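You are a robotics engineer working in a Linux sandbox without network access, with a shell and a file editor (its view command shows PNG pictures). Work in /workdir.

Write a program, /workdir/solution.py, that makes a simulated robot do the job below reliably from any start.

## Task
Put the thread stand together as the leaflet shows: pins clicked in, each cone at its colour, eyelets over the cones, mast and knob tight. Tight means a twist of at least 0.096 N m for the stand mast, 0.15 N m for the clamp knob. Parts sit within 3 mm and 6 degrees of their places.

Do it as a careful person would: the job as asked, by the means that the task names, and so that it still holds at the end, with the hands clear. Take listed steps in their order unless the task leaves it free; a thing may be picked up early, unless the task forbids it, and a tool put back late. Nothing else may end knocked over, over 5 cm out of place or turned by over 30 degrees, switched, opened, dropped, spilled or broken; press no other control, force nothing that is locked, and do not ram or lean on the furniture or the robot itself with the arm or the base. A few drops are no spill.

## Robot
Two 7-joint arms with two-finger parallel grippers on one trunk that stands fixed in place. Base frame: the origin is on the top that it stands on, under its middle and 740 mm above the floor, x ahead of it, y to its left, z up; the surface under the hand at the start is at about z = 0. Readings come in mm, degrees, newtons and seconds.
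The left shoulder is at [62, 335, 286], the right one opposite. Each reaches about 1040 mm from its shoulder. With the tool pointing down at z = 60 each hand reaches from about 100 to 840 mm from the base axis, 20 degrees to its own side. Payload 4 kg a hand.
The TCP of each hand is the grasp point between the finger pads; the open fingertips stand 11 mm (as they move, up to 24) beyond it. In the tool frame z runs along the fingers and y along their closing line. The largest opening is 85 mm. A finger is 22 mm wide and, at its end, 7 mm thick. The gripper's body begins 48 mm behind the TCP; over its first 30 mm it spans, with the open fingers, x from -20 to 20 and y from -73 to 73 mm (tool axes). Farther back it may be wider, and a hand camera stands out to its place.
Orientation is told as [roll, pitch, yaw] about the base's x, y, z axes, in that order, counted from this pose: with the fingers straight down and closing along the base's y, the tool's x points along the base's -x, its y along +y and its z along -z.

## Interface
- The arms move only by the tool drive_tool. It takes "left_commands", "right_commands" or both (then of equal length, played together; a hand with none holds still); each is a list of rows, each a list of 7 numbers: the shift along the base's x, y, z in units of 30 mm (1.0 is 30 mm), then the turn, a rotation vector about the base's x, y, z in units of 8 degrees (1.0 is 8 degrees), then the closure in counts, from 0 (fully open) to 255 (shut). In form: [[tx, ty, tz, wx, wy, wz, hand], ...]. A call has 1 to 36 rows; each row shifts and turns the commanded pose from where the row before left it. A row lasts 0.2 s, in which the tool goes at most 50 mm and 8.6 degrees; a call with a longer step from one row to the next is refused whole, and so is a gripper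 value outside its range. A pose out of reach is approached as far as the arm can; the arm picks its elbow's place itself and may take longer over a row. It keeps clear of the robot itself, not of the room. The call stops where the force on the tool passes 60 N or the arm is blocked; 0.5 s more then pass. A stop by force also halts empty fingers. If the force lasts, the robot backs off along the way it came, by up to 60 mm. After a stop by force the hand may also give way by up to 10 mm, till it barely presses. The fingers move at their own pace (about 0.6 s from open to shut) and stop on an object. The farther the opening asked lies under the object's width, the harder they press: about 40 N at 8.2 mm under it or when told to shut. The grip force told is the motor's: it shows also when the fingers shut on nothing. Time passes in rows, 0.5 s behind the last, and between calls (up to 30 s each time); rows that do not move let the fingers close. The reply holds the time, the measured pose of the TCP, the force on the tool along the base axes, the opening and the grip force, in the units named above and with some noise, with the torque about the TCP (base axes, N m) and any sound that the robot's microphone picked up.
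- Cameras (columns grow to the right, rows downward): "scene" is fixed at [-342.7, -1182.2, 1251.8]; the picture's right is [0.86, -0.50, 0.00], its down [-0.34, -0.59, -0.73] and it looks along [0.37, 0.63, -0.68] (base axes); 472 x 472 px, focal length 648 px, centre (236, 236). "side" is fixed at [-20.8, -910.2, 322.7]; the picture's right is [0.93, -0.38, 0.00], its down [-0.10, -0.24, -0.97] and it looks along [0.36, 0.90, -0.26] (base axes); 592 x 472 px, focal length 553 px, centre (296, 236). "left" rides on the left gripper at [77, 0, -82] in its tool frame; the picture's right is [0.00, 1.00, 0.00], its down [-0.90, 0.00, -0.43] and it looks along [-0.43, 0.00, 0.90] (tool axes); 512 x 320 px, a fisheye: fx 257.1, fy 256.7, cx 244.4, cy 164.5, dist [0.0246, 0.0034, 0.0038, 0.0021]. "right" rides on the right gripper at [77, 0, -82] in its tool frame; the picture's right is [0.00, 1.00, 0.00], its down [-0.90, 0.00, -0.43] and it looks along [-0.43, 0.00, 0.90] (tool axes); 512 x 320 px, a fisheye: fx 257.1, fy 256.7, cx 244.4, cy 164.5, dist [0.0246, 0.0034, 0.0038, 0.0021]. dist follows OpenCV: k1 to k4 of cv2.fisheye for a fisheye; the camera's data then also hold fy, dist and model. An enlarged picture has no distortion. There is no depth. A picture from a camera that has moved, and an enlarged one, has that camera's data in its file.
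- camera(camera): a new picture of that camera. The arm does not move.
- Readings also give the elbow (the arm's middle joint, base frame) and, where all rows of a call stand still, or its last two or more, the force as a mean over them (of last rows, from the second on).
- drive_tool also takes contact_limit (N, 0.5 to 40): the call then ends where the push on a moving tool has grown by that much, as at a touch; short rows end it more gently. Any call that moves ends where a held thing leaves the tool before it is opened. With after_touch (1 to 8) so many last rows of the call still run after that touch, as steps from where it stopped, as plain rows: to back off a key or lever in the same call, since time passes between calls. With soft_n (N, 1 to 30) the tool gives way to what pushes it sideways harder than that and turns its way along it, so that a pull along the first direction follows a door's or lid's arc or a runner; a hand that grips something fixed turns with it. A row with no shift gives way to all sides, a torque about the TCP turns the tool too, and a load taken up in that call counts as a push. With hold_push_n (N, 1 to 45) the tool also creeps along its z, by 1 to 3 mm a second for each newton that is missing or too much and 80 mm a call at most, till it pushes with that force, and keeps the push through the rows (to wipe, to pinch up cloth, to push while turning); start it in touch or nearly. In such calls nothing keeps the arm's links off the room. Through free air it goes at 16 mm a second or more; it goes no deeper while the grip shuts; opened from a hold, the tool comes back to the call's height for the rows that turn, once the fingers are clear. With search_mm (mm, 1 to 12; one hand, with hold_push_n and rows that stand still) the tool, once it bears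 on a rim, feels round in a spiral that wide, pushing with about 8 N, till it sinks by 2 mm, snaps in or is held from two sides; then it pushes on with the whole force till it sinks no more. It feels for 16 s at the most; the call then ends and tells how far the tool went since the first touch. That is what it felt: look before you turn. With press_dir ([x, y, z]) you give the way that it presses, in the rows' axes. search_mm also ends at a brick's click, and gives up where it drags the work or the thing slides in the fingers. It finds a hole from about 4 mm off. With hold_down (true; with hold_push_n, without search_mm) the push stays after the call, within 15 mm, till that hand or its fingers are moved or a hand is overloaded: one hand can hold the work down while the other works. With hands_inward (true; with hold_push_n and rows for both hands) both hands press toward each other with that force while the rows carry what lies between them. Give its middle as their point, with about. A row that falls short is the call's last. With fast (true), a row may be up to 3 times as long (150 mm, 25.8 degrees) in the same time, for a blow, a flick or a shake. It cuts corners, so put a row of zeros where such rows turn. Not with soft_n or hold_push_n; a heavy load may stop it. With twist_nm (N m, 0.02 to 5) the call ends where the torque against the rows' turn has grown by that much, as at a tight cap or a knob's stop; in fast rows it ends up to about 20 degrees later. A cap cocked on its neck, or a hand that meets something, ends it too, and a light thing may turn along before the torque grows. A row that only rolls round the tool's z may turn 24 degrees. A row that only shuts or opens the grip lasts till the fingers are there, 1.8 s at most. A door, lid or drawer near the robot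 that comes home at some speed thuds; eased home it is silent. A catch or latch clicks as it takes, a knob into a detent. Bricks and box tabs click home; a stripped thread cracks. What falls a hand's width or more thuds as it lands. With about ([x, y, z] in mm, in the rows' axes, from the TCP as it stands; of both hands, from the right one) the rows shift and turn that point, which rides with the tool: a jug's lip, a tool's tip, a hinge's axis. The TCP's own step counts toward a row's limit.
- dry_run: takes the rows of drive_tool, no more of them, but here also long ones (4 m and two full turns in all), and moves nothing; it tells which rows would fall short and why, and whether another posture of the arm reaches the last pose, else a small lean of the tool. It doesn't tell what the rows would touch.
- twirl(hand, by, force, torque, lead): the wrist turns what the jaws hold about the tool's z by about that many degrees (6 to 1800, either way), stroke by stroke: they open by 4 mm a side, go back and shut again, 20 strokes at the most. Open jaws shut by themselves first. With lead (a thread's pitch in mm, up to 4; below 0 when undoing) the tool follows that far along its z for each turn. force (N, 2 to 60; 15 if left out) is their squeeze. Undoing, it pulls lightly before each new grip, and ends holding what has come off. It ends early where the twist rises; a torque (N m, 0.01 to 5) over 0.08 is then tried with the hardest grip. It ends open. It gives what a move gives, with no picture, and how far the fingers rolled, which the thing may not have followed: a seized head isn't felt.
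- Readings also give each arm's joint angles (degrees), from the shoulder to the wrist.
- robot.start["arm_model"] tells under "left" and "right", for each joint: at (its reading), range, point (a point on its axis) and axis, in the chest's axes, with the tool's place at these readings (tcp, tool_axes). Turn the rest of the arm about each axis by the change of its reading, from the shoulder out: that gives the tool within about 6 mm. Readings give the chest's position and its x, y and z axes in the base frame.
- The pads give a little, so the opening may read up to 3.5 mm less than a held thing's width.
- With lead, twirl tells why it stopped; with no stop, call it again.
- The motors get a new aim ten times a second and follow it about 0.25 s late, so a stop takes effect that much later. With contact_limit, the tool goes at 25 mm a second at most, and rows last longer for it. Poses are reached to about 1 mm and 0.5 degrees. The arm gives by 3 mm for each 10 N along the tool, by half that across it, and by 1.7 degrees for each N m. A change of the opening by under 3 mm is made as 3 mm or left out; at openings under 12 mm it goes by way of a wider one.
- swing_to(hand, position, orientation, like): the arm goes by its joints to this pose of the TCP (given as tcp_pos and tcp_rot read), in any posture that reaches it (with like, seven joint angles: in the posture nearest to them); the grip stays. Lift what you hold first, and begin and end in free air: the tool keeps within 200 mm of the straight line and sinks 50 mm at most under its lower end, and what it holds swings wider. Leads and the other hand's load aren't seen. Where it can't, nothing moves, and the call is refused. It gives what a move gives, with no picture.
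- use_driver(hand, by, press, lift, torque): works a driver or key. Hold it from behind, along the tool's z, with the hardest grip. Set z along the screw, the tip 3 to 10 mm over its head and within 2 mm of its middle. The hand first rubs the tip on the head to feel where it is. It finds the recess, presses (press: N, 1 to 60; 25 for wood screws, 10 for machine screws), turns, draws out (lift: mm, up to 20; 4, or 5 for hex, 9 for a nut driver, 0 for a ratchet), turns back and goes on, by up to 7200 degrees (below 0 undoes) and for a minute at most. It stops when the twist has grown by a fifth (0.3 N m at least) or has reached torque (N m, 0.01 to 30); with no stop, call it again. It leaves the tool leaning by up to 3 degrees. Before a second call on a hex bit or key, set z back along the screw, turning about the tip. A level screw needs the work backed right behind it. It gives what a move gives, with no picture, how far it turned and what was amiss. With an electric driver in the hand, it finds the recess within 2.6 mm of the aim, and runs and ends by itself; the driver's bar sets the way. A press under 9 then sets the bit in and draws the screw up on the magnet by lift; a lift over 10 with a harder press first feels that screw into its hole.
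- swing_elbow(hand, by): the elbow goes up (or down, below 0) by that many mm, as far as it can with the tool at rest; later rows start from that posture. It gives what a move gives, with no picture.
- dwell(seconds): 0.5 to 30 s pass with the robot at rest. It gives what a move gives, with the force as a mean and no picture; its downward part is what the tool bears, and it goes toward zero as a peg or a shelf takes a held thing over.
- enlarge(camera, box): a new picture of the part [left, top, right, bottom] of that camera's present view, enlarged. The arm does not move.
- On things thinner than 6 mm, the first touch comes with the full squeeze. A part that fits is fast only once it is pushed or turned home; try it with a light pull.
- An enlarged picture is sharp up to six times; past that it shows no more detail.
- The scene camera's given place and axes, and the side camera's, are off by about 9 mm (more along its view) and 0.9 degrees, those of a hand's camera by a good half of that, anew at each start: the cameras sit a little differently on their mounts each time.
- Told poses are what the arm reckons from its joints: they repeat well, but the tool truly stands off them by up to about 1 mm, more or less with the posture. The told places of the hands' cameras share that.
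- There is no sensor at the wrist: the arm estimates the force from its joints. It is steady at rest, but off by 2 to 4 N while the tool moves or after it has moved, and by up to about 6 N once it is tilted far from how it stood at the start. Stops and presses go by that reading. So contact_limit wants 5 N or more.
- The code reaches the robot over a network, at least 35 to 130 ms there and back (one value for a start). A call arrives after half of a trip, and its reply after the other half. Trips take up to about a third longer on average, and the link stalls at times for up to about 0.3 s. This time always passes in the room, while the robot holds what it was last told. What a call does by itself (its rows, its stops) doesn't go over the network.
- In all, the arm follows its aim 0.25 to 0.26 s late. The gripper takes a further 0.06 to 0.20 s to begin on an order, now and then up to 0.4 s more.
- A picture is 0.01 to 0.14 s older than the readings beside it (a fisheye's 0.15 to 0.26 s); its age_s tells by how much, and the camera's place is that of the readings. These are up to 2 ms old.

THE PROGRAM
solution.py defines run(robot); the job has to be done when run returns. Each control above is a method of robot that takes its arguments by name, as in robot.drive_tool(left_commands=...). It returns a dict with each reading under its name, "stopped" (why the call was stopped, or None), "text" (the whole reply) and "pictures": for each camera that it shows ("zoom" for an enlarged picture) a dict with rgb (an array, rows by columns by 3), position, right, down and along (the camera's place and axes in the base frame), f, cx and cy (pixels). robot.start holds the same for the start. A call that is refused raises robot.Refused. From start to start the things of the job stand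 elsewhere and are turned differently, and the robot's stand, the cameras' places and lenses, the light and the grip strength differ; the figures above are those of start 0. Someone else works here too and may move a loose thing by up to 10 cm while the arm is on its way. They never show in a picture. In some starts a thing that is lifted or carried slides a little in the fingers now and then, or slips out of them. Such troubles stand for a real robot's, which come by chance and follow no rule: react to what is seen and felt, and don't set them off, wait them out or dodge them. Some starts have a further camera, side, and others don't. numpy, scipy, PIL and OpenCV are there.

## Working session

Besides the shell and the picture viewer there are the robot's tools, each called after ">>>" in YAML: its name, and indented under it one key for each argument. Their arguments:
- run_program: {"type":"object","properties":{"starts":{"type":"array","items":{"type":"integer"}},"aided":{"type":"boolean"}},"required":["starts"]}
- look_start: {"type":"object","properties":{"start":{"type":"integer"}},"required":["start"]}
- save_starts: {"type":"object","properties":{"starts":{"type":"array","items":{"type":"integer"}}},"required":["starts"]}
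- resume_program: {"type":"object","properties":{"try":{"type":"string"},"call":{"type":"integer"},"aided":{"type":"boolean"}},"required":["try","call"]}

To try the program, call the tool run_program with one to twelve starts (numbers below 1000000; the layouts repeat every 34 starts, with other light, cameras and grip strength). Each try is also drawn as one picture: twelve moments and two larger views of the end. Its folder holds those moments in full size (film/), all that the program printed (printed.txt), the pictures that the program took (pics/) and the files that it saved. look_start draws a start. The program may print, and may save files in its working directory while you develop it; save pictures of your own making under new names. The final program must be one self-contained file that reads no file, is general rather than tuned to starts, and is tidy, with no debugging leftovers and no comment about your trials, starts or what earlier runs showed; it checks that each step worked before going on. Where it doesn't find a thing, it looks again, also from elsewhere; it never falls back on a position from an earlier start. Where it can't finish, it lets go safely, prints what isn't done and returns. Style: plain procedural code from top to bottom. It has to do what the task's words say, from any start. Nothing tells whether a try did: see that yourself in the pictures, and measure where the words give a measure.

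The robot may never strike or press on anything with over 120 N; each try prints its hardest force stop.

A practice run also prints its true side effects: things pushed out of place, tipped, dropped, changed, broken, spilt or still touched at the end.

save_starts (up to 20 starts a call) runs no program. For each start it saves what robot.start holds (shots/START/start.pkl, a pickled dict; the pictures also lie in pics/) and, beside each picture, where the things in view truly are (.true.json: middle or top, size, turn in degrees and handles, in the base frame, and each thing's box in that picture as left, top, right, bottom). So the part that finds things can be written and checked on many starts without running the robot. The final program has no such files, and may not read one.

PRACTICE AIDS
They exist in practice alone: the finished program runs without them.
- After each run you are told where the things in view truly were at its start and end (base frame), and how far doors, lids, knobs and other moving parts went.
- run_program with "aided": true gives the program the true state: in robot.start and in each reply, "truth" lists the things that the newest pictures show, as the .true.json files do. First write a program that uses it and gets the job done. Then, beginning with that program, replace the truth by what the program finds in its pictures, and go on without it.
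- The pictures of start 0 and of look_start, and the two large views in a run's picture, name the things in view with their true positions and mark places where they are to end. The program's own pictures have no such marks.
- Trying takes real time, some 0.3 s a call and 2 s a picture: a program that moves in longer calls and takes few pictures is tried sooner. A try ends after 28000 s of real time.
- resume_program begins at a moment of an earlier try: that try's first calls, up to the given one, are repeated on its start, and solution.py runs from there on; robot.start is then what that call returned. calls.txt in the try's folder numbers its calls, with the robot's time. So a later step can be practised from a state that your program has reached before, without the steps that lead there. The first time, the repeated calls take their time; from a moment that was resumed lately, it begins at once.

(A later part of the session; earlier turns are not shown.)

```bash
cd /workdir && cat src/35_shapes.py src/40_calibrate.py src/45_table.py
```

```text
def base_edges():
    edges = [line([-152, y, 20], [152, y, 20], 5) for y in (-44, 72)]
    edges += [line([x, -31, 20], [x, 59, 20], 4) for x in (-165, 165)]
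    edges += [circle([x, y, 20], 13, 6, start, 90)
              for x, y, start in ((152, 59, 0), (-152, 59, 90), (-152, -31, 180), (152, -31, 270))]
    for x in SEATS:
        edges += [circle([x, 0, 20], 4.5, 32), line([x - 15, -33, 20], [x + 15, -33, 20], 2)]
        edges += [line([x + side, -34, 20], [x + side, -43, 20], 1.5) for side in (-16, 16)]
    return np.vstack(edges)


def bar_edges():
    """The guide bar's top edges, about the hub's axis."""
    edges = [circle([0, 0, 9.7], 3.4, 32), circle([0, 0, 9.7], 13, 40, -55, 290)]
    for side in (-1, 1):
        edges += [line([7 * side, -36, 9.7], [7 * side, -13, 9.7], 2),
                  line([9 * side, -37.7, 9.7], [128 * side, -37.7, 9.7], 5),
                  line([0, -47.8, 9.7], [28 * side, -47.8, 9.7], 4),
                  line([52 * side, -47.8, 9.7], [108 * side, -47.8, 9.7], 5)]
    for x in SEATS:
        edges += [circle([x, -56, 8], 8.5, 28, 120, 300), circle([x, -56, 8], 3.5, 20)]
    return np.vstack(edges)


def frame_edges(corners, spacing):
    return np.vstack([line(a, b, spacing) for a, b in zip(corners, corners[1:] + corners[:1])])


def box_points(low, high, spacing=8.0):
    steps = [np.linspace(a, b, 1 + math.ceil((b - a) / spacing)) for a, b in zip(low, high)]
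    return np.stack(np.meshgrid(*steps), axis=-1).reshape(-1, 3)


def ring(radius, height, count=12):
    return circle([0, 0, height], radius, count)[:, :3]


def turned_part(profile, rings, patches=(), tilts=()):
    """A part made by turning a profile of (radius, height) pairs about its upright axis, and the tilts it can rest at."""
    radii, heights = np.array(profile, float).T
    levels = np.linspace(heights[0], heights[-1], 2 + int(heights[-1] / 8))
    solid = [ring(r, z, 4 + 2 * int(0.35 * r)) for r, z in zip(np.interp(levels, heights, radii), levels)]
    solid += [ring(radii[-1] / 2, heights[-1], 6), ring(radii[0] / 3, 0, 6), heights[-1] * UP]
    return {"round": True, "profile": profile, "rings": rings, "patches": patches, "tilts": tilts, "solid": np.vstack(solid),
            "blocks": np.array([[0, 0, 0, 0, 0, heights[-1], radii.max()]])}


def boxy_part(edges, boxes, patches):
    return {"edges": edges, "patches": patches, "tilts": (0,), "solid": np.vstack([box_points(*box) for box in boxes]),
            "blocks": np.array([[*low, *high, 0.0] for low, high in boxes])}


def leaning(points):
    """Points on the leaflet's easel, given as if it stood upright."""
    return points + 0.6 * points[:, 2:] * [0, 1, 0]


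def thread_cone(colour):
    return turned_part([(27, 0), (27.3, 8), (20.4, 92), (12.4, 98.5), (11.8, 108)], [(11.8, 108), (7.4, 108)],
                       [(colour, ring(14, 20)), (colour, ring(12, 50)), (colour, ring(8, 80)), ("wood", ring(38, 0))], (0, 95, 80))


def steel_rod(profile, rings, head, tilts):
    """A polished rod. Standing on the table it mirrors the wood, so that only its head shows its own colour."""
    shaft = line([0, 0, 4], [0, 0, 0.93 * profile[-1][1]], profile[-1][1] / 14)[:, :3]
    return dict(turned_part(profile, rings, head + [("wood", ring(16, 0))], tilts), fallen=[("grey", shaft), ("dark", shaft)])


SEATS = (-120.0, -40.0, 40.0, 120.0)
COLOURS = ("red", "green", "yellow", "blue")
RACK_PINS = (0.0, 45.0, 90.0, 135.0)
RACK_MAST = 195.0
SHAPES = {
    "base": boxy_part(base_edges(), [([-165, -44, 12], [165, 72, 20]), ([-4, 52, 20], [4, 60, 34])],
                      [("white", box_points([-150, -20, 20], [150, 60, 20], 40)),
                       ("wood", frame_edges([[-177, -56, 0], [177, -56, 0], [177, 84, 0], [-177, 84, 0]], 25)[:, :3]),
                       ("coloured", np.vstack([box_points([x - 8, -38, 20], [x + 8, -38, 20]) for x in SEATS]))]),
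    "leaflet": {"edges": frame_edges([[-219, 2, 3], [219, 2, 3], [219, 153, 255], [-219, 153, 255]], 8),
                "solid": np.vstack([leaning(box_points([-219, 0, 0], [219, 0, 255], 10)),
                                    box_points([-215, 20, 4], [215, 200, 4], 15), box_points([-130, 170, 0], [130, 170, 240], 20)]),
                "patches": [("grey", leaning(box_points([-205, 0, 15], [205, 0, 15], 30))),
                            ("grey", leaning(box_points([-205, 0, 80], [205, 0, 240], 85))),
                            ("wood", box_points([-205, -12, 0], [205, -12, 0], 30)),
                            ("wood", box_points([-232, 0, 0], [-232, 60, 0], 20)),
                            ("wood", box_points([232, 0, 0], [232, 60, 0], 20))]},
    "rack": boxy_part(np.vstack([frame_edges([[-25, -20, 30], [225, -20, 30], [225, 20, 30], [-25, 20, 30]], 4)]),
                      [([-25, -20, 0], [225, 20, 30]), ([-50, -12, 0], [250, 12, 5])],
                      [("rack", box_points([-15, -11, 30], [215, 11, 30], 22)),
                       ("wood", box_points([-15, -32, 0], [215, 32, 0], 64)),
                       ("dark", np.array([[RACK_MAST, 0, 184]])), ("grey", np.array([[-37, 0, 0], [237, 0, 0]]))]),
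    "bar": boxy_part(bar_edges(), [([-130, -65, 2], [130, -38, 10]), ([-13, -38, 2], [13, 13, 10])],
                     [("dark", box_points([-120, -43, 9], [120, -43, 9], 20)), ("dark", box_points([0, -30, 9], [0, 6, 9])),
                      ("wood", np.array([[x, y, 0] for x in (-90, -70, -22, 22, 70, 90) for y in (-58, -27)]))]),
    "pad": turned_part([(28, 0), (29, 1), (29, 8), (28, 9)], [(4.5, 9), (29, 8)],
                       [("dark", ring(12, 9)), ("dark", ring(23, 9)), ("wood", ring(37, 0))], (0, 20, 38, 75)),
    "knob": turned_part([(12.8, 0), (12.8, 16.5)], [], [("dark", ring(7, 9)), ("wood", ring(21, 0))], (0, 90)),
    "insert": turned_part([(17, 0), (17, 12), (12.5, 40), (9, 44)], [(4.5, 44)],
                          [("white", ring(9, 20)), ("white", ring(6, 30)), ("wood", ring(26, 0))], (0, 99, 180)),
    "pin": steel_rod([(3, 0), (4, 1), (4, 99), (3, 100)], [(3, 100)], [("grey", np.array([[0, 0, 100]]))], (0, 90, 78)),
    "mast": steel_rod([(8, 0), (8, 160), (8.35, 160.1), (8.35, 196), (8, 196.1), (8, 200), (3, 200.1), (3, 221), (2.1, 222)],
                      [(8.35, 160.1), (8.35, 196), (8, 200), (2.1, 222)],
                      [("grey", line([0, 0, 164], [0, 0, 204], 8)[:, :3])], (0, 90, 83, 97)),
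    **{colour + " cone": thread_cone(colour) for colour in COLOURS},
}
SHAPES["rack"]["bears"] = [("pin", np.array([x, 0, 6.0])) for x in RACK_PINS] + [("mast", np.array([RACK_MAST, 0, 6.0]))]
for name, outline in SHAPES.items():
    outline.update(size=np.ptp(outline["solid"], axis=0).max(), plainness=1.0 if "round" in outline else 0.7)
ON_TABLE = np.eye(6)[[0, 1]]
TURNING_ON_TABLE = np.eye(6)[[0, 1, 5]]
BASE_TOP = 20.0


def fit_mount(job, hand, pictures, base):
    """Correct how the hand's camera sits, so that all its pictures agree on one base.

    Gives that base and the mean miss of its outline in pixels."""
    shape, sights = SHAPES["base"], []
    for picture in pictures:
        pose, share = refine_pose(job, [picture], shape, base, TURNING_ON_TABLE)
        if share < 0.8:
            along = np.r_[picture["along"], 0, 0, 0]
            for width, count in ((24.0, 13), (6.0, 9)):
                shifts, turns = np.linspace(-width, width, count), np.linspace(-width, width, 5) / 6.0
                pose = search_pose(job, [picture], shape, base if width > 6 else pose, np.vstack([TURNING_ON_TABLE, along]),
                                   [shifts, shifts, turns, 6.0 * turns])
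        pose, share = refine_pose(job, [picture], shape, pose, np.eye(6), reach=4.0)
        camera = camera_of(picture, job["mount"][hand])
        points = visible_edges(picture, camera, shape, pose, ())[::4, :3]
        if share > 0.5:
            sights.append((picture, points, project(camera, out_of(pose, points))))
    if not sights:
        return base, np.inf

    def misses(values):
        pose = nudged(base, values[6:] @ TURNING_ON_TABLE)
        found = [project(camera_of(picture, values[:6]), out_of(pose, points)) - pixels for picture, points, pixels in sights]
        return np.concatenate([np.vstack(found).ravel(), values[:6] / [3.0, 3.0, 6.0, 0.3, 0.3, 0.3]])

    fit = least_squares(misses, np.r_[job["mount"][hand], 0, 0, 0], loss="soft_l1")
    job["mount"][hand] = fit.x[:6]
    return nudged(base, fit.x[6:] @ TURNING_ON_TABLE), np.abs(fit.fun[:-6]).mean() * len(pictures) / len(sights)


def ramp(values, start, end):
    return np.clip((values - start) / (end - start), 0.0, 1.0)


def tints(picture):
    """Per pixel, compared with the wooden top: how much redder, bluer and brighter it is, as logarithms."""
    logs = np.log(cv2.GaussianBlur(picture["rgb"].astype(np.float32), (0, 0), 0.8) + 6.0)
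    redder, bluer, brighter = logs[..., 0] - logs[..., 1], logs[..., 2] - logs[..., 1], logs[..., 1]
    wood = np.abs(redder - bluer - np.percentile(redder - bluer, 90)) < 0.15
    redder, bluer, brighter = (v - np.median(v[wood]) for v in (redder, bluer, brighter))
    wood = ((np.abs(redder) < 0.08) & (np.abs(bluer) < 0.08) & (brighter > -0.9)).astype(np.float32)
    total, weight = (cv2.GaussianBlur(cv2.resize(v, None, fx=0.125, fy=0.125, interpolation=cv2.INTER_AREA), (0, 0), 4.0)
                     for v in (wood * brighter, wood))
    return redder, bluer, brighter - cv2.resize(total / (weight + 1e-4), wood.shape[::-1])


def materials(picture):
    """For each kind of surface, how much each pixel looks like it."""
    redder, bluer, brighter = tints(picture)
    maps = {"red": ramp(redder, 0.3, 0.55), "green": ramp(-redder, 0.25, 0.4) * ramp(bluer, 0.25, 0.1),
            "yellow": ramp(-bluer, 0.2, 0.35) * ramp(redder, -0.25, -0.1), "blue": ramp(bluer, 0.45, 0.6)}
    shine = np.ones((1 + 2 * int(0.025 * picture["f"]),) * 2, np.uint8)
    maps = {colour: cv2.morphologyEx(values, cv2.MORPH_CLOSE, shine) for colour, values in maps.items()}
    maps["coloured"] = np.max(list(maps.values()), axis=0)
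    maps["grey"] = np.maximum(ramp(bluer - redder, 0.1, 0.28), ramp(brighter, -0.8, -1.2)) * (1.0 - maps["coloured"])
    maps["white"] = maps["grey"] * ramp(brighter, -0.35, -0.1)
    maps["dark"] = maps["grey"] * ramp(brighter, -0.15, -0.35)
    maps["wood"] = 1.0 - np.maximum(maps["grey"], maps["coloured"])
    size = int(0.18 * picture["f"])
    maps["shaded"] = maps["grey"] * ramp(cv2.morphologyEx(brighter, cv2.MORPH_BLACKHAT, np.ones((size, size), np.uint8)), 0.04, 0.14)
    maps["bare"] = maps["wood"] + maps["white"]
    maps["rack"] = maps["wood"] * ramp(redder - bluer - 0.3 * brighter, 0.05, 0.16)
    return maps


def blank(mask, camera, points, margin, whole=False):
    """Blank out some points in a camera's mask with a margin in mm: each by itself, or all that lies between them."""
    points = points[(points - camera["place"]) @ camera["axes"][:, 2] > 10.0]
    radii = margin * camera["focus"][0] / np.linalg.norm(points - camera["place"], axis=1)
    spots = np.c_[project(camera, points), radii].clip(-9000, 9000).round().astype(np.int32)
    for u, v, radius in spots.tolist():
        cv2.circle(mask, (u, v), radius, 0.0, -1)
    if whole and len(spots):
        cv2.fillConvexPoly(mask, cv2.convexHull(spots[:, :2].copy()), 0.0)


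def table_view(job, pictures, low, high, known=None):
    """What the pictures show of a stretch of the table, to be laid onto a grid.

    The fingers are left out. So are, if given, some known things, and then also the robot and what is beyond the table."""
    x, y = np.meshgrid(np.arange(low[0], high[0], CELL), np.arange(low[1], high[1], CELL), indexing="ij")
    sights = []
    for picture in pictures:
        camera, clear = camera_of(picture, job["mount"][picture["hand"]]), np.ones(picture["rgb"].shape[:2], np.float32)
        blank(clear, camera, out_of(picture["tool"], np.vstack([box_points(*box, 4.0) for box in gripper_boxes(picture["opening"])])), 3.5)
        if known is not None:
            for thing in known:
                blank(clear, camera, solid_of(job, thing), 6.0, whole=thing["kind"] != "bar")
            for part in trunk_parts(job):
                blank(clear, camera, part, 10.0, whole=True)
            for normal, level in job["edges"]:
                blank(clear, camera, box_points([level + 8.0, -900, 0], [level + 56.0, 900, 0], 16.0) @ turn([0, 0, heading(normal)]).T, 14.0)
        clear[[0, -1]] = clear[:, [0, -1]] = 0.0
        sights.append({"camera": camera, "clear": clear, "maps": materials(picture)})
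    return {"pictures": pictures, "grid": np.stack([x, y, 0.0 * x], axis=-1), "sights": sights, "layers": {}}


def layer(view, material, height):
    """Over the grid: how far the pictures agree on the material at that height. One sight of wood shows it is empty."""
    if (material, height) not in view["layers"]:
        seen = []
        for sight in view["sights"]:
            maps = [sight["maps"][material], sight["maps"]["wood"], np.ones_like(sight["clear"])]
            pixels = project(sight["camera"], view["grid"] + height * UP)
            seen.append(sample(np.dstack(maps) * sight["clear"][..., None], pixels))
        like, wood, count = np.sum(seen, axis=0).transpose(2, 0, 1)
        if material in ("wood", "bare"):
            share = np.max(seen, axis=0)[..., 0]
        else:
            share = like / (0.7 * like + (0.7 if material == "rack" else 2.0) * np.abs(wood - like * (material == "rack"))
                            + 0.3 * count + 0.2)
        view["layers"][material, height] = share
    return view["layers"][material, height]


def match(view, patches, yaw):
    """Over the grid: how well a shape's patches of material are met with the shape resting there."""
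    rows, columns = view["grid"].shape[:2]
    score = np.ones((rows, columns), np.float32)
    for material, points in patches:
        total = np.zeros_like(score)
        for x, y, z in points @ turn([0, 0, yaw]).T:
            i, j = round(x / CELL), round(y / CELL)
            if abs(i) < rows and abs(j) < columns:
                moved = layer(view, material, 4 * round(z / 4))[max(i, 0):rows + min(i, 0), max(j, 0):columns + min(j, 0)]
                total[max(-i, 0):rows - max(i, 0), max(-j, 0):columns - max(j, 0)] += moved
        score *= 0.05 + total / len(points)
    return score ** (1.0 / len(patches))


def stance(shape, tilt, floor):
    """A shape's pose when it rests at a tilt with its middle over the origin, and the patches that it shows then."""
    if tilt == 0 and floor == 0:
        return upright(0, 0), shape["patches"]
    solid = shape["solid"] @ turn([0, tilt, 0]).T
    low, high = solid.min(axis=0), solid.max(axis=0)
    pose = (np.r_[-(low + high)[:2] / 2.0, floor - low[2]], turn([0, tilt, 0]))
    x, y = (high - low)[:2] / 2.0 + 9.0
    border = frame_edges([[-x, -y, floor], [x, -y, floor], [x, y, floor], [-x, y, floor]], 20)[:, :3]
    patches = [("shaded" if floor and material == "white" else material, out_of(pose, points)) for material, points in shape.get("fallen", shape["patches"])]
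    return pose, [patch for patch in patches if patch[0] != "wood"] + [("bare", border)]


def floor_under(job, points):
    """The height of what a thing would rest on at the points: the base's top or the table."""
    beside = np.abs(into(job["base"]["pose"], points) - [0.0, 14.0, 0.0]) - [165.0, 58.0, np.inf]
    return BASE_TOP * (beside.max(axis=-1) < 0.0)


def free_cells(job, view, shape, taken, floor, margin):
    """The cells of the grid at which a shape could rest on this floor, within the table's edges and away from points already taken."""
    grid, taken = view["grid"], taken[(taken[:, 2] > floor + 2.0) & (taken[:, 2] < floor + 60.0)]
    free = (floor_under(job, grid) == floor if job["base"]["on"] else np.ones(grid.shape[:2])).astype(np.uint8)
    for normal, level in job["edges"]:
        free[grid @ normal > level - margin] = 0
    for i, j in np.unique(np.round((taken[:, :2] - grid[0, 0, :2]) / CELL).astype(int), axis=0).tolist():
        cv2.circle(free, (j, i), min(3, round(shape["solid"][:, 0].max() / CELL)), 0, -1)
    return free


def likely_places(view, patches, yaws, free):
    """The few poses on free cells at which the patches are best met, with their scores."""
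    scores = np.array([match(view, patches, yaw) for yaw in yaws])
    best, places = scores.max(axis=0), []
    for _ in range(4):
        i, j = np.unravel_index((best * free).argmax(), best.shape)
        places.append(((view["grid"][i, j], turn([0, 0, yaws[scores[:, i, j].argmax()]])), float(best[i, j] * free[i, j])))
        cv2.circle(free, (int(j), int(i)), 6, 0, -1)
    return [(pose, score) for pose, score in places if score > max(0.7 * places[0][1], 0.1)]


def middle_of(shape, pose):
    solid = out_of(pose, shape["solid"])
    return (solid.min(axis=0) + solid.max(axis=0)) / 2.0


def fit_on_table(job, pictures, shape, pose, width, screens=()):
    """Seek the shape's edges within a width round a pose and fit them. Gives the pose and the share of edges met."""
    freedoms, grids = ON_TABLE, [np.linspace(-width, width, 21)] * 2
    if "round" not in shape or abs(pose[1][2, 2]) < 0.99:
        swing = math.degrees(width / max(shape["size"] / 2.0, 30.0))
        freedoms = np.vstack([ON_TABLE, about(UP, middle_of(shape, pose), pose)])
        grids = [np.linspace(-width, width, 13)] * 2 + [np.linspace(-swing, swing, 9)]
    pose = search_pose(job, pictures, shape, pose, freedoms, grids, screens)
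    return refine_pose(job, pictures, shape, pose, freedoms, screens, 0.3 + width / 5.0)


def fit_freely(job, pictures, shape, pose, width, screens=()):
    """The same, but where that leaves many edges unmet, the shape may also lean or lie higher."""
    level = fit_on_table(job, pictures, shape, pose, width, screens)
    free = level
    for reach in (7.0, 4.0) if level[1] < 0.8 else ():
        free = refine_pose(job, pictures, shape, free[0], np.eye(6), screens, reach)
    sunk = min(0.0, out_of(free[0], shape["solid"])[:, 2].min())
    return max(level, (shifted(free[0], -sunk * UP), 0.85 * free[1]), key=lambda entry: entry[1])


def spot(job, view, kind, taken, fallen=False):
    """Where a thing of this kind stands or, if it may have fallen, lies. Gives the pose and how sure that is (0 to 1)."""
    shape, found = SHAPES[kind], [(None, 0.0)]
    for tilt, floor in itertools.product(shape["tilts"], (0.0, BASE_TOP)) if fallen else [(0, 0.0)]:
        resting, patches = stance(shape, tilt, floor)
        yaws = [0.0] if "round" in shape and tilt % 180 == 0 else np.arange(-180.0, 180.0, 3.0)
        for place, score in likely_places(view, patches, yaws, free_cells(job, view, shape, taken, floor, 22.0 if fallen else -30.0)):
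            for end_over_end in (0.0, 180.0) if tilt % 180 else (0.0,):
                pose = joined(place, joined(upright(0, 0, 0, end_over_end), resting))
                pose, share = (fit_freely if fallen else fit_on_table)(job, view["pictures"], shape, pose, 15.0 if "cone" in kind else 9.0)
                found.append((pose, score * share / shape["plainness"]))
    return max(found, key=lambda entry: entry[1])


CELL = 4.0
```

```bash
cd /workdir && cat src/50_space.py src/55_moves.py
```

```text
def pose_of(job, thing):
    """A thing's pose in the base frame. It is kept relative to what bears it: the table, the stand or a hand."""
    if thing["on"] in HANDS:
        return joined(tool_pose(job, thing["on"]), thing["pose"])
    if thing["on"] == "stand":
        return joined(job["base"]["pose"], thing["pose"])
    return thing["pose"]


def solid_of(job, thing):
    return out_of(pose_of(job, thing), SHAPES[thing["kind"]]["solid"])


def seated(job, seat=None):
    """What is on the stand, or at one of its seats."""
    return [thing for thing in job["things"] if thing["on"] == "stand"
            and (seat is None or np.linalg.norm(thing["pose"][0][:2] - seat[:2]) < 10.0)]


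def held_by(job, hand):
    return next((thing for thing in job["things"] if thing["on"] == hand), None)


def other(hand):
    return HANDS[hand == "left"]


def tube(start, end, radius):
    """Points on the skin of a rod."""
    axis = line(start, end, 20.0)
    across = np.linalg.svd(axis[:1, 3:])[2][1:]
    return (axis[:, None, :3] + ring(radius, 0, 4 + int(radius / 4))[:, :2] @ across).reshape(-1, 3)


def trunk_parts(job):
    """Points of the robot's own post and of the columns of its arms."""
    post = [tube([0, 0, 0], [0, 0, 75], 52), box_points([-105, -35, 75], [85, 35, 110], 12), tube([15, 0, 110], [-215, 0, 900], 26)]
    return post + [tube(shoulder * [1, 1, 0], shoulder + 50 * UP, 48) for shoulder in job["shoulder"].values()]


def arm_points(job, hand, pose, elbow):
    wrist = pose[0] - WRIST * pose[1][:, 2]
    corners = np.vstack([box_points(block[:3], block[3:6], 25) for block in hand_blocks(85.0)])
    return np.vstack([out_of(pose, corners), tube(pose[0] - 75 * pose[1][:, 2], wrist, 44),
                      tube(wrist, elbow, 46), tube(elbow, job["shoulder"][hand], 48)])


def obstacles(job, without=(), arm=None):
    """Points of all that stands about, but for some things, and with an arm where it is now."""
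    parts = [solid_of(job, thing) for thing in job["things"]
             if thing["on"] in ("table", "rack", "stand") and not any(thing is left_out for left_out in without)]
    if arm:
        parts.append(arm_points(job, arm, tool_pose(job, arm), np.array(job["now"][arm + "_elbow"])))
    return np.vstack(parts + trunk_parts(job))


def hand_blocks(opening):
    """The hand in the tool's frame, one block a row: low corner, high corner and a radius added round the z axis."""
    behind = [[-54, -16, -118, -30, 16, -82, 0], [0, 0, -140, 0, 0, -75, 38], [40, -14, -116, 101, 14, -80, 0],
              [0, -46, -163, 81, 46, -139, 0], [0, 0, -355, 0, 0, -139, 45]]
    return np.vstack([np.pad(gripper_boxes(opening).reshape(-1, 6), [(0, 0), (0, 1)]), behind])


def gap_to_blocks(blocks, points):
    """The least distance from the points to the blocks, up to 60 mm."""
    low, high = (blocks[:, :3] - blocks[:, 6:]).min(axis=0), (blocks[:, 3:6] + blocks[:, 6:]).max(axis=0)
    points = points[((points > low - 60.0) & (points < high + 60.0)).all(axis=1)][:, None]
    beyond = np.maximum(np.maximum(blocks[:, :3] - points, points - blocks[:, 3:6]), 0.0)
    aside = np.maximum(np.hypot(beyond[..., 0], beyond[..., 1]) - blocks[:, 6], 0.0)
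    return float(np.hypot(aside, beyond[..., 2]).min(initial=60.0))


def clearance(job, pose, opening, points, load=None, floor=0.0):
    """How far the hand and its load keep from the points, the walls and (but for the fingertips) the floor under them."""
    blocks = hand_blocks(opening)
    gap = gap_to_blocks(blocks, into(pose, points))
    if load:
        gap = min(gap, gap_to_blocks(SHAPES[load["kind"]]["blocks"], into(joined(pose, load["pose"]), points)))
    for normal, level in [(-UP, -floor), *job["walls"]]:
        way = normal @ pose[1]
        far = np.maximum(blocks[2:, :3] * way, blocks[2:, 3:6] * way).sum(axis=1) + blocks[2:, 6] * math.hypot(*way[:2])
        gap = min(gap, level - normal @ pose[0] - far.max())
    return gap


def posture(job, hand, pose):
    """The arm with its elbow on top: its joint angles, the elbow's place, and the slack (mm) to the limits of its reach.

    With the wrist straight, or the tool leaning sideways, the elbow may swing round: it has to be clear of the walls there too."""
    shoulder = job["shoulder"][hand]
    span = pose[0] - WRIST * pose[1][:, 2] - shoulder
    reach, radius, bearing = np.linalg.norm(span), math.hypot(*span[:2]), heading(span)
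    lift, fold = np.degrees(np.arccos(np.clip([(UPPER_ARM ** 2 + reach ** 2 - FOREARM ** 2) / (2 * UPPER_ARM * reach),
                                               (reach ** 2 - UPPER_ARM ** 2 - FOREARM ** 2) / (2 * UPPER_ARM * FOREARM)], -1, 1)))
    lean = heading([span[2], radius]) - lift
    hand_axes = (turn([0, 0, bearing]) @ turn([0, lean + fold, 0])).T @ pose[1]
    swivel = heading(hand_axes[:, 2])
    hand_axes = turn([0, 0, -swivel]) @ hand_axes
    bend = heading(hand_axes[[2, 0], 2])
    roll = wrap(heading((turn([0, -bend, 0]) @ hand_axes)[:, 0]) + 180.0)
    elbow = shoulder + UPPER_ARM * (turn([0, 0, bearing]) @ turn([0, lean, 0]))[:, 2]
    aside = unit(span * (span @ pose[1][:, 2]) / reach ** 2 - pose[1][:, 2])
    swung = shoulder + UPPER_ARM * (math.cos(math.radians(lift)) * span / reach + math.sin(math.radians(lift)) * aside)
    angles = min(110.0 - bend, bend - 12.0, 110.0 - abs(swivel), 145.0 - abs(roll), 150.0 - abs(bearing))
    slack = min(reach - 252.0, 715.0 - reach, radius - 150.0, 3.0 * angles, *(level - normal @ swung - 70.0 for normal, level in job["walls"]))
    return np.array([-bearing, lean, 0.0, fold, swivel, bend, roll]), elbow, slack


def polar(job, hand, pose):
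    """A tool pose as the arm's column sees it: the wrist's bearing, radius and height, then twist, pitch and roll."""
    wrist = pose[0] - WRIST * pose[1][:, 2]
    away = wrist - job["shoulder"][hand]
    yaw, pitch, roll = tool_angles(pose[1])
    return np.array([heading(away), math.hypot(*away[:2]), wrist[2], wrap(yaw - heading(away) - 180.0), pitch, roll])


def from_polar(job, hand, bearing, radius, height, twist=0.0, pitch=0.0, roll=0.0):
    axes = tool_axes(bearing + 180.0 + twist, pitch, roll)
    x, y = job["shoulder"][hand][:2] + radius * turn([0, 0, bearing])[:2, 0]
    return np.array([x, y, height]) + WRIST * axes[:, 2], axes


def arcs(job, hand, stops):
    """Poses a row apart through some polar stops: round the arm's column and never through the wrist's end stop."""
    poses = []
    for a, b in zip(stops, stops[1:]):
        span = np.abs(b - a)
        shift = np.linalg.norm([span[0] * (max(a[1], b[1]) + 100.0) / 57.3, span[1], span[2]]) + 2.0 * span[4]
        count = math.ceil(max(shift / 38.0, (abs(b[0] + b[3] - a[0] - a[3]) + span[4] + span[5]) / 7.8) - 1e-3)
        poses += [from_polar(job, hand, *(a + (b - a) * k / count)) for k in range(1, count + 1)]
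    return poses


def routes(job, hand, goal):
    """Ways to the goal: first the lowest that keep well clear of everything, then those that barely do."""
    start, load = aimed_pose(job, hand), held_by(job, hand)
    points, opening = obstacles(job, arm=other(hand)), job["now"][hand + "_opening"]
    a, b = polar(job, hand, start), polar(job, hand, goal)
    wanted = min(32.0, *(clearance(job, pose, opening, points, load) for pose in (start, goal))) - 2.0
    tightest = min(0.0, posture(job, hand, start)[2], posture(job, hand, goal)[2]) - 4.0
    narrow = []
    for height in [None, *np.arange(min(a[2], b[2]), 900.0, 35.0)]:
        for radius in [None] if height is None else [None, 330.0, 470.0]:
            stops = [a, b]
            if height is not None:
                widest = np.interp(height, [300.0, 500.0, 600.0, 700.0, 800.0, 900.0], [710.0, 660.0, 570.0, 470.0, 340.0, 160.0])
                tops = [np.r_[stop[0], min(stop[1], widest), height, stop[3:]] for stop in (a, b)]
                middles = [np.r_[top[0], min(radius, widest), top[2:]] for top in tops] if radius else []
                stops = [a, tops[0], *middles, tops[1], b]
            poses, gap = arcs(job, hand, stops) or [goal], 60.0
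            for pose in poses:
                gap = min(gap, clearance(job, pose, opening, points, load) if posture(job, hand, pose)[2] > tightest else -99.0)
                if gap < min(wanted, 6.0):
                    break
            if gap >= wanted:
                yield poses
            elif gap >= min(wanted, 6.0):
                narrow.append((gap, poses))
    yield from (poses for _, poses in sorted(narrow, key=lambda entry: -entry[0]))


def strain(job, hand, poses, opening, points, floor=0.0, limit=np.inf):
    """A cost for working at these poses: low where the arm is at ease and the hand has room, endless where it cannot."""
    postures = [posture(job, hand, pose) for pose in poses]
    if min(slack for _, _, slack in postures) < 0.0:
        return np.inf
    across = np.sign(job["shoulder"][hand][1])
    cost = max((joints[6] / 45.0) ** 2 + (joints[4] / 20.0) ** 2 + ((joints[3] - 95.0) / 30.0) ** 4 + (max(28.0 - joints[5], 0.0) / 5.0) ** 2
               + (max(across * joints[0] - 55.0, 0.0) / 5.0) ** 2 for joints, _, _ in postures)
    for place, axes in job["shunned"][hand]:
        cost += max((np.linalg.norm(pose[0] - place) < 80.0) * (12.0 + 25.0 * (np.sum(pose[1] * axes) > 2.6)) for pose in poses)
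    gap = 25.0
    for pose in poses:
        if cost + (25.0 - gap) ** 2 / 6.0 >= limit or gap < 3.0:
            break
        gap = min(gap, clearance(job, pose, opening, points, floor=floor))
    return cost + (25.0 - gap) ** 2 / 6.0 if gap >= 3.0 else np.inf


def easiest(job, hand, options, opening, points, floor=0.0, limit=np.inf):
    """Of some lists of poses, the one with the least strain (None if none stays under the limit), and that strain."""
    best = (None, limit)
    for poses in sorted(options, key=lambda poses: abs(polar(job, hand, poses[0])[3])):
        cost = strain(job, hand, poses, opening, points, floor, best[1])
        best = (poses, cost) if cost < best[1] else best
    return best


def check_hold(job, hand, reply):
    """Notice when what the hand held has gone. A pad is held so lightly that only a picture tells."""
    thing = held_by(job, hand)
    if thing is None:
        return
    pose = pose_of(job, thing)
    if "left the tool" in (reply["stopped"] or ""):
        reply = drive(job, hand, [], still=REST)
    slack = reply[hand + "_opening"] < 3.0 or reply[hand + "_gripper_force"] < SLACK_GRIP
    if slack and (thing["kind"] != "pad" or measure_grip(job, hand) < 0.55):
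        thing.update(pose=pose, on=None)
        set_opening(job, hand, grip_of(thing)["open"] - 4.0)
        raise Mishap(f"the {thing['kind']} slipped out of the {hand} hand")


def lead(job, hand, poses, **options):
    """Drive and check that it went through. Tells whether it ended early at a touch, where one was allowed."""
    for _ in range(4):
        reply = drive(job, hand, poses, **options)
        check_hold(job, hand, reply)
        if "left the tool" not in (reply["stopped"] or ""):
            break
        poses = poses[np.argmin([np.linalg.norm(pose[0] - tool_pose(job, hand)[0]) for pose in poses]):]
    if "contact_limit" in options:
        return bool(reply["stopped"])
    miss = relative(poses[-1], tool_pose(job, hand))
    if reply["stopped"] or max(np.linalg.norm(miss[0]), 100.0 * np.linalg.norm(miss[1] - np.eye(3))) > 6.0:
        job["shunned"][hand].append(poses[-1])
        raise Mishap(f"the {hand} hand did not get there: {reply['stopped'] or 'it fell short'}")
    return False


def nudge(job, hand, shift, **options):
    return lead(job, hand, [shifted(aimed_pose(job, hand), shift)], **options)


def travel(job, hand, goal):
    """Go to a pose by a clear way, straight up first from a tight spot, and come to rest."""
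    job["aim"][hand] = None
    start, points = tool_pose(job, hand), obstacles(job, arm=other(hand))
    rises = [rise for rise in np.arange(0.0, 161.0, 20.0) if rise == 0.0 or posture(job, hand, shifted(start, rise * UP))[2] > -10.0]
    gaps = [min(12.0, clearance(job, shifted(start, rise * UP), job["now"][hand + "_opening"], points, held_by(job, hand))) for rise in rises]
    if max(gaps) > gaps[0]:
        nudge(job, hand, rises[int(np.argmax(gaps))] * UP, step=10.0)
    poses = next((poses for poses in itertools.islice(routes(job, hand, goal), 8) if within_reach(job, hand, poses)), None)
    if poses is None:
        job["shunned"][hand].append(goal)
        raise Mishap(f"the {hand} hand has no clear way")
    lead(job, hand, poses, still=REST)


def settle(job, hand, pose, point=np.zeros(3), tolerance=0.5):
    """Bring a point of the tool, which is near the pose, exactly to where the pose puts it.

    The joints move in small steps, so the tool leans a trifle this way and that till it comes to rest there."""
    target = out_of(pose, point)
    for count in range(20):
        miss = out_of(tool_pose(job, hand), point) - target
        if np.linalg.norm(miss[:2]) < tolerance + 0.025 * count and abs(miss[2]) < 0.7:
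            return
        axes = turn(0.3 * turn([0, 0, 137.5 * count])[:, 0]) @ pose[1]
        job["aim"][hand] = shifted(aimed_pose(job, hand), miss / (count + 2.0))
        lead(job, hand, [(target - axes @ point, axes)], still=2)


def ease_arm(job, hand):
    """Bring an elbow that has wandered aside back on top, high above the table."""
    if abs(job["now"][hand + "_joint angles"][2]) > 28.0 and not held_by(job, hand):
        bearing = np.clip(polar(job, hand, aimed_pose(job, hand))[0], -20.0, 20.0)
        pose = from_polar(job, hand, bearing, 340.0, 740.0)
        make_room(job, hand, [pose])
        travel(job, hand, pose)
        joints = posture(job, hand, pose)[0] * job["mirror"][hand]
        call(job, "swing_to", hand=hand, position=pose[0].tolist(), orientation=list(tool_angles(pose[1])[::-1]), like=joints.tolist())
        job["aim"][hand] = None


def make_room(job, hand, poses):
    """Park the other hand where it is well clear of this arm at these poses."""
    idle, here = other(hand), tool_pose(job, other(hand))
    busy = cKDTree(np.vstack([arm_points(job, hand, pose, posture(job, hand, pose)[1]) for pose in poses]))
    outward = np.sign(job["shoulder"][idle][1])
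    parks = [from_polar(job, idle, outward * bearing, 290.0, 780.0) for bearing in (10.0, 35.0, 60.0, 85.0, 0.0)]
    parks = [pose for pose in parks if clearance(job, pose, 85.0, obstacles(job, arm=hand)) > 25.0]
    arms = [arm_points(job, idle, pose, posture(job, idle, pose)[1]) for pose in parks]
    *crowding, now = (np.exp(-busy.query(points)[0] / 40.0).sum()
                      for points in arms + [arm_points(job, idle, here, np.array(job["now"][idle + "_elbow"]))])
    if parks and (here[0][2] < 400.0 or outward * polar(job, idle, here)[0] < -2.0 or now > 1.1 * min(crowding) + 0.6):
        travel(job, idle, next(pose for pose, crowd in zip(parks, crowding) if crowd < 1.05 * min(crowding) + 0.3))


REST = 4
SLACK_GRIP = 0.6
```

```bash
cd /workdir && cat src/60_search.py src/65_grip.py
```

```text
def screens_for(job, thing):
    """The turned parts near a thing that may hide some of it, and the wood round the foot of what stands in the rack."""
    place = pose_of(job, thing)[0]
    screens = [(SHAPES[near["kind"]], pose_of(job, near)) for near in job["things"]
               if near is not thing and near["on"] and "round" in SHAPES[near["kind"]]
               and np.linalg.norm((pose_of(job, near)[0] - place)[:2]) < 250.0]
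    return screens + [(RACK_WOOD, upright(*place[:2]))] * (thing["on"] == "rack")


def raise_hands(job):
    """Lift both hands, untwist the wrists and bring each in front of its own column."""
    for hand in HANDS:
        place, axes = tool_pose(job, hand)
        drive(job, hand, [(np.r_[place[:2], max(place[2], 430.0)], axes)])
    for hand in HANDS:
        place, axes = aimed_pose(job, hand)
        roll = (job["now"][hand + "_joint angles"] * job["mirror"][hand])[6]
        drive(job, hand, [(place, turn([0, 0, roll * k / 4]) @ axes) for k in (1, 2, 3)])
        drive(job, hand, arcs(job, hand, [polar(job, hand, aimed_pose(job, hand)), np.array([0.0, 300.0, 780.0, 0, 0, 0])]))


def empty_hands(job):
    """The hands that hold nothing, with their fingers set to open wide on the next move."""
    hands = [hand for hand in HANDS if not held_by(job, hand)]
    job["closure"].update(dict.fromkeys(hands, 0.0))
    return hands


def overview(job, variant):
    """Pictures of the whole table from high above; each variant is taken from other places."""
    swing, twist = ((0.0, 0.0), (-14.0, 65.0), (-28.0, -65.0))[variant % 3]
    pictures = []
    for hand in empty_hands(job):
        ease_arm(job, hand)
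        outward = np.sign(job["shoulder"][hand][1])
        poses = [from_polar(job, hand, outward * (bearing + swing), radius, 735.0, twist, pitch if variant % 3 == 0 else 0.0)
                 for bearing, radius, pitch in ((0, 300, 0), (0, 435, 20), (-28, 462, 20), (-55, 352, 0))]
        if variant % 3:
            poses = [from_polar(job, hand, outward * 25.0, 290.0, 700.0, twist)] + poses
        make_room(job, hand, poses)
        for pose in poses:
            if clearance(job, pose, 85.0, obstacles(job)) > 20.0:
                with contextlib.suppress(Mishap):
                    travel(job, hand, pose)
                    pictures.append(take_picture(job, hand))
    return pictures


def take_stock(job, view, things, least=0.55):
    """Seek the things in a view of the table. Those that are found stand on the table from then on."""
    for thing in things:
        thing["on"] = None
    for thing in things:
        pose, sure = spot(job, view, thing["kind"], obstacles(job))
        if sure > least:
            thing.update(pose=pose, on="table")


def find_edges(job, view):
    """Note the table's edges as outward normals and distances. Beyond the far ones there may be walls."""
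    wood = cv2.morphologyEx((layer(view, "wood", 0) > 0.7).astype(np.uint8), cv2.MORPH_OPEN, np.ones((7, 7), np.uint8))
    _, labels, sizes, _ = cv2.connectedComponentsWithStats(wood)
    top = view["grid"][labels == 1 + sizes[1:, cv2.CC_STAT_AREA].argmax()]
    slant = cv2.minAreaRect(top[:, :2].astype(np.float32))[2]
    job["edges"] = []
    for normal, along, _ in (turn([0, 0, slant + 90 * k]).T for k in range(4)):
        strips = np.round(top @ along / 20.0)
        job["edges"].append((normal, np.median([(top[strips == strip] @ normal).max() for strip in np.unique(strips)])))
    job["walls"] = [(normal, level + 10.0) for normal, level in job["edges"] if level > 300.0 and normal[0] > -0.5]


def calibrate(job, hand):
    """Look at the base from many sides, near and far, to learn how this hand's camera sits."""
    base, pictures = job["base"], []
    middle, along = out_of(base["pose"], np.array([0, 14, 20.0])), base["pose"][1][:, 0]
    bearing = heading(middle - job["shoulder"][hand])
    views = [(middle + offset * along, tool_axes(bearing + 180.0 + twist, pitch), distance) for offset, twist, distance, pitch in (
        (0, 0, 300, 0), (70, -80, 260, 0), (-70, -80, 160, 0), (0, 0, 150, 0), (0, 0, 200, -22), (70, 80, 160, 0), (-70, 80, 260, 0), (0, 0, 280, 15))]
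    views = [(aim, (aim - distance * axes[:, 2], axes)) for aim, axes, distance in views]
    views = [(aim, pose) for aim, pose in views if posture(job, hand, pose)[2] > 0.0 and clearance(job, pose, 85.0, obstacles(job)) > 30.0]
    if len(views) < 3:
        raise Mishap(f"the {hand} hand cannot get a good look at the base")
    make_room(job, hand, [pose for _, pose in views])
    for aim, pose in views:
        travel(job, hand, pose)
        pictures.append(take_picture(job, hand, aim + np.outer([-60, 60], along), 70))
    pose = base["pose"]
    for count in (1, 3, len(pictures)):
        pose, miss = fit_mount(job, hand, pictures[:count], pose)
    if miss > 1.5:
        raise Mishap(f"the {hand} camera's pictures of the base do not agree")
    base["pose"] = pose


def mark_colours(view, base):
    """The colours of the base's marks, in the order of its seats."""
    cells = [(out_of(base, box_points([x - 8, -38.5, BASE_TOP], [x + 8, -38.5, BASE_TOP], 4.0)) - view["grid"][0, 0]) / CELL for x in SEATS]
    return max(itertools.permutations(COLOURS), key=lambda colours: sum(
        sample(layer(view, colour, BASE_TOP), mark[None, :, 1::-1]).mean() for colour, mark in zip(colours, cells)))


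def survey(job, variant):
    """Calibrate both cameras and find everything on the table."""
    pictures = overview(job, variant)
    fixtures = [thing for thing in job["things"] if thing["kind"] in ("base", "leaflet", "rack")]
    view = table_view(job, pictures, *TABLE_REACH)
    find_edges(job, view)
    take_stock(job, view, fixtures, 0.1)
    if job["base"]["on"] is None:
        raise Mishap("the base is not to be seen")
    for hand in HANDS[::-1]:
        calibrate(job, hand)
    view = table_view(job, pictures, *TABLE_REACH)
    find_edges(job, view)
    take_stock(job, view, [thing for thing in job["things"] if thing["kind"] not in ("pin", "mast")])
    if any(thing["on"] is None for thing in fixtures):
        raise Mishap("the base, the rack or the leaflet is not to be seen")
    job["colours"] = mark_colours(view, job["base"]["pose"])
    racked = [thing for thing in job["things"] if thing["kind"] in ("pin", "mast")]
    for thing, x in zip(racked, (*RACK_PINS, RACK_MAST)):
        home = joined(fixtures[2]["pose"], upright(x, 0, 6))
        thing.update(pose=home, home=home, on="rack")


def look_round(job, point, reach):
    """Pictures of what is within some reach of a point, from up to three sides."""
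    points, tours, pictures = obstacles(job), [], []
    for hand in empty_hands(job):
        bearing, tour = heading(point - job["shoulder"][hand]), []
        for twist in (-95.0, 0.0, 95.0):
            turns = [turn([0, 0, bearing]) @ turn([0, -lean, 0]) @ tool_axes(180.0 + twist) for lean in (0.0, -15.0, 15.0, -30.0, 30.0)]
            options = [[(point + axes @ [aside, 0.0, -distance], axes)] for axes in turns for distance, aside in ((215, 50), (305, 60), (255, 0))]
            tour.append(easiest(job, hand, options, 85.0, points, limit=100.0))
        tours.append((sum(cost for _, cost in tour), hand, [poses[0] for poses, _ in tour if poses]))
    for _, hand, poses in sorted(tours, key=lambda tour: tour[0]):
        for pose in poses if len(pictures) < 2 else []:
            with contextlib.suppress(Mishap):
                ease_arm(job, hand)
                make_room(job, hand, poses)
                travel(job, hand, pose)
                pictures.append(take_picture(job, hand, point, reach))
    return pictures


def seen_in_place(job, thing, seat):
    """Whether a missing thing is at its seat, perched on the pin there, or still in the rack. If so, it counts as being there."""
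    shape, guesses = SHAPES[thing["kind"]], []
    if seat is not None and thing.get("taken"):
        guesses.append((joined(job["base"]["pose"], upright(*seat)), "stand"))
        if grip_of(thing)["entry"] == PIN_TOP:
            guesses.append((joined(job["base"]["pose"], upright(*seat[:2], PIN_TOP)), "table"))
    if "home" in thing and math.dist(thing["home"][0][:2], thing["pose"][0][:2]) < 30.0:
        guesses.append((thing["home"], "rack"))
    for pose, on in guesses:
        pictures = look_round(job, middle_of(shape, pose), 25.0 + shape["size"] / 2.0)
        screens = screens_for(job, {"pose": pose, "on": "rack" if on == "rack" else None})
        found, share = fit_freely(job, pictures, shape, pose, 5.0, screens)
        if share > 0.55 and (on == "table" or math.dist(found[0][:2], pose[0][:2]) < 3.5):
            thing.update(pose=upright(*seat) if on == "stand" else pose if on == "rack" else found, on=on)
            return True
    return False


def spot_lost(job, pictures, low, high, kind, tried=()):
    """Where a lost thing is on a stretch of the table, away from the poses that were tried, and how sure that is.

    Known things that it could be taken for are left out of the pictures. A cone's colour is only met on the leaflet."""
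    known = [thing for thing in job["things"] if thing["on"] not in (None, *HANDS) and thing is not job["base"]
             and ("cone" not in kind or thing["kind"] == "leaflet")]
    taken = np.vstack(trunk_parts(job) + [out_of(pose, SHAPES[kind]["solid"]) for pose in tried])
    return spot(job, table_view(job, pictures, low, high, known), kind, taken, kind != "base")


def seek_near(job, thing, point):
    """Seek a thing round a point, and again more closely where it seems to lie. Gives its pose there and how sure that is.

    A place at which it was found before, but could not be taken, counts for less."""
    kind, shape, found = thing["kind"], SHAPES[thing["kind"]], (None, 0.0)
    point = np.r_[point[:2], BASE_TOP]
    for reach in np.array([150.0, 50.0]) + shape["size"] / 2.0:
        pictures = look_round(job, point, reach)
        if not pictures:
            break
        rivals = [spot_lost(job, pictures, point - reach, point + reach, kind)]
        if found[0]:
            pose, share = fit_freely(job, pictures, shape, found[0], 5.0)
            rivals.append((pose, min((found[1] + share) / 2.0, share)))
        found = max(rivals, key=lambda entry: entry[1])
        if found[1] < 0.15:
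            break
        point = middle_of(shape, found[0])
        if found[1] > 0.85 and found[0][1][2, 2] > 0.999:
            break
    return found[0], found[1] * 0.75 ** sum(np.linalg.norm(point - place) < 15.0 for place in thing.get("finds", []))


def find_again(job, thing, seat=None):
    """Seek a thing that is not where it was: round its last place first, then all over the table from new places."""
    kind, shape = thing["kind"], SHAPES[thing["kind"]]
    finds = [(None, 0.0) if thing["pose"] is None else seek_near(job, thing, middle_of(shape, thing["pose"]))]
    if finds[0][1] < 0.7 and thing["pose"] is not None and seen_in_place(job, thing, seat):
        return
    for _ in range(2):
        if max(sure for _, sure in finds) > FOUND:
            break
        job["overviews"] += 1
        pictures, tried = overview(job, job["overviews"]), [pose for pose, sure in finds if sure > 0.15]
        for _ in range(2):
            pose, sure = spot_lost(job, pictures, *TABLE_REACH, kind, tried)
            if sure < 0.2 or finds[-1][1] > FOUND:
                break
            finds.append(seek_near(job, thing, middle_of(shape, pose)))
            tried.append(pose)
    pose, sure = max(finds, key=lambda entry: entry[1])
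    if sure < 0.15:
        raise Mishap(f"the {kind} is not to be found")
    thing.update(pose=pose, on="table", finds=thing.get("finds", []) + [middle_of(shape, pose)])


def look_at(job, hand, thing, width, least):
    """Fit a resting thing in an enlarged picture. It counts as lost if too little of it is there."""
    shape, screens = SHAPES[thing["kind"]], screens_for(job, thing)
    picture = take_picture(job, hand, out_of(thing["pose"], shape["solid"]), width + 4.0)
    pose, share = fit_on_table(job, [picture], shape, thing["pose"], width, screens)
    if share < least:
        thing["on"] = None
        raise Mishap(f"the {thing['kind']} is not where it was")
    if thing is job["base"] and share > 0.7:
        pose, _ = refine_pose(job, [picture], shape, pose, np.eye(6)[[0, 1, 2, 5]], screens, 1.5)
    thing["pose"] = pose


def find_ring(job, hand, centre, radius, width):
    """The middle of a level ring-shaped edge near a point, or None."""
    picture = take_picture(job, hand, centre, radius + width + 8.0)
    pose, share = fit_on_table(job, [picture], {"edges": circle([0, 0, 0], radius, 40), "round": True}, upright(*centre), width)
    return pose[0] if share > 0.6 else None


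def confirm(job, hand, thing):
    """Check that a thing is at its seat. Gives its pose as seen, in the stand's frame."""
    shape, pose = SHAPES[thing["kind"]], pose_of(job, thing)
    picture = take_picture(job, hand, out_of(pose, shape["solid"]), 12.0)
    droops = (0.0, 8.5) if thing["kind"] == "bar" else (0.0,)
    seen, share = max((fit_freely(job, [picture], shape, joined(pose, (0.14 * droop * UP, turn([droop, 0, 0]))), 3.0, screens_for(job, thing))
                       for droop in droops), key=lambda entry: entry[1])
    if share < 0.5:
        thing.update(pose=pose, on=None)
        raise Mishap(f"the {thing['kind']} is not to be seen at its seat")
    return relative(job["base"]["pose"], seen)


FOUND = 0.4
TABLE_REACH = ((-200.0, -720.0), (940.0, 720.0))
RACK_WOOD = {"profile": [(20, 0), (20, 32)]}


def fit_held(job, picture, kind, grip):
    """How a thing sits in the hand, also after sliding or tipping in the fingers, and the share of its edges met.

    Of two fits that meet as many edges, the one nearer to how it sat before is believed."""
    tool, shape = picture["tool"], SHAPES[kind]
    was, pinch = joined(tool, grip), out_of(tool, np.array([0.0, 0.0, 12.0]))
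    across, aside, down = np.pad([np.cross(UP, tool[1][:, 1]), tool[1][:, 1], -UP], [(0, 0), (0, 3)])
    tips = [] if kind == "knob" else [about(axis, pinch, was) for axis in (tool[1][:, 1], np.cross(was[1][:, 2], tool[1][:, 1]))]
    swing, count = (2.4, 7) if kind != "bar" and was[1][2, 2] > 0.9 else (30.0, 31)
    sought = np.array([aside, down, across, *tips[:1]])
    grids = [np.linspace(-2.0, 2.0, 9), np.linspace(-2.0, 2.0, 7), [-2.0, 0.0, 2.0], np.linspace(-swing, swing, count)]
    best = (was, 0.0, -1.0)
    for slide in (None, *np.arange(0.0, 37.0, 4.0), -4.0, -8.0):
        pose = was if slide is None else search_pose(job, [picture], shape, nudged(was, slide * down), sought, grids[:len(sought)])
        for freedoms in ([aside, down, *tips], [across, aside, down, *tips], [across, aside, down, *tips]):
            pose, share = refine_pose(job, [picture], shape, pose, np.array(freedoms), reach=1.5)
            strayed = (out_of(pose, into(was, pinch)) - pinch) @ across[:3]
            tipped = np.degrees(np.linalg.norm(pose[1][:, 2] - was[1][:, 2])) / swing
            belief = share + 0.04 * (across is freedoms[0]) - 0.008 * strayed ** 2 - 0.15 * tipped ** 2 - 0.04 * bool(slide)
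            best = max(best, (pose, share, belief), key=lambda entry: entry[2])
        if best[1] > 0.87:
            break
    return relative(tool, best[0]), best[1]


def fit_held_pad(job, picture, grip):
    """The same for a felt pad, which the fingers squash and which tips easily between them."""
    tool, shape = picture["tool"], SHAPES["pad"]
    middle, closing = out_of(joined(tool, grip), 4.5 * UP), tool[1][:, 1]
    normal = unit(np.cross(np.cross(closing, (tool[1] @ grip[1])[:, 2]), closing))
    axes = np.stack([np.cross(closing, normal), closing * (picture["opening"] + 0.3) / 58.0, normal], axis=1)
    grids = [np.linspace(-2.0, 2.0, 7), np.linspace(-4.0, 4.0, 11), np.linspace(-6.0, 6.0, 13), np.linspace(-6.0, 6.0, 5)]
    best = (None, 0.0, -1.0)
    for tipped in (None, 0.0, 14.0, -14.0, 28.0, -28.0, 42.0, -42.0):
        tipping = turn((tipped or 0.0) * closing)
        pose = (middle - 4.5 * tipping @ normal, tipping @ axes)
        freedoms = np.array([*np.pad([closing, np.cross(UP, closing), UP], [(0, 0), (0, 3)]), about(closing, middle, pose)])
        if tipped is not None:
            pose = search_pose(job, [picture], shape, pose, freedoms, grids)
        freedoms = np.pad(freedoms, [(0, 1), (0, 1)]) + np.diag([0, 0, 0, 0, 1.0], 2)[:5]
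        for reach in (1.5, 1.0):
            pose, share = refine_pose(job, [picture], shape, pose, freedoms, reach=reach)
        best = max(best, (pose, share, share - 0.001 * abs(tipped or 0.0)), key=lambda entry: entry[2])
        if best[1] > 0.9:
            break
    return relative(tool, (best[0][0], unit(best[0][1].T).T)), best[1]


def measure_grip(job, hand):
    """Look how the held thing sits in the hand now. Gives the share of its edges that were met."""
    thing = held_by(job, hand)
    solid = solid_of(job, thing)
    picture = take_picture(job, hand, np.vstack([solid, solid - 20.0 * UP]), 8.0)
    grip, share = fit_held_pad(job, picture, thing["pose"]) if thing["kind"] == "pad" else fit_held(job, picture, thing["kind"], thing["pose"])
    if share > 0.55:
        thing["pose"] = grip
    return share
```

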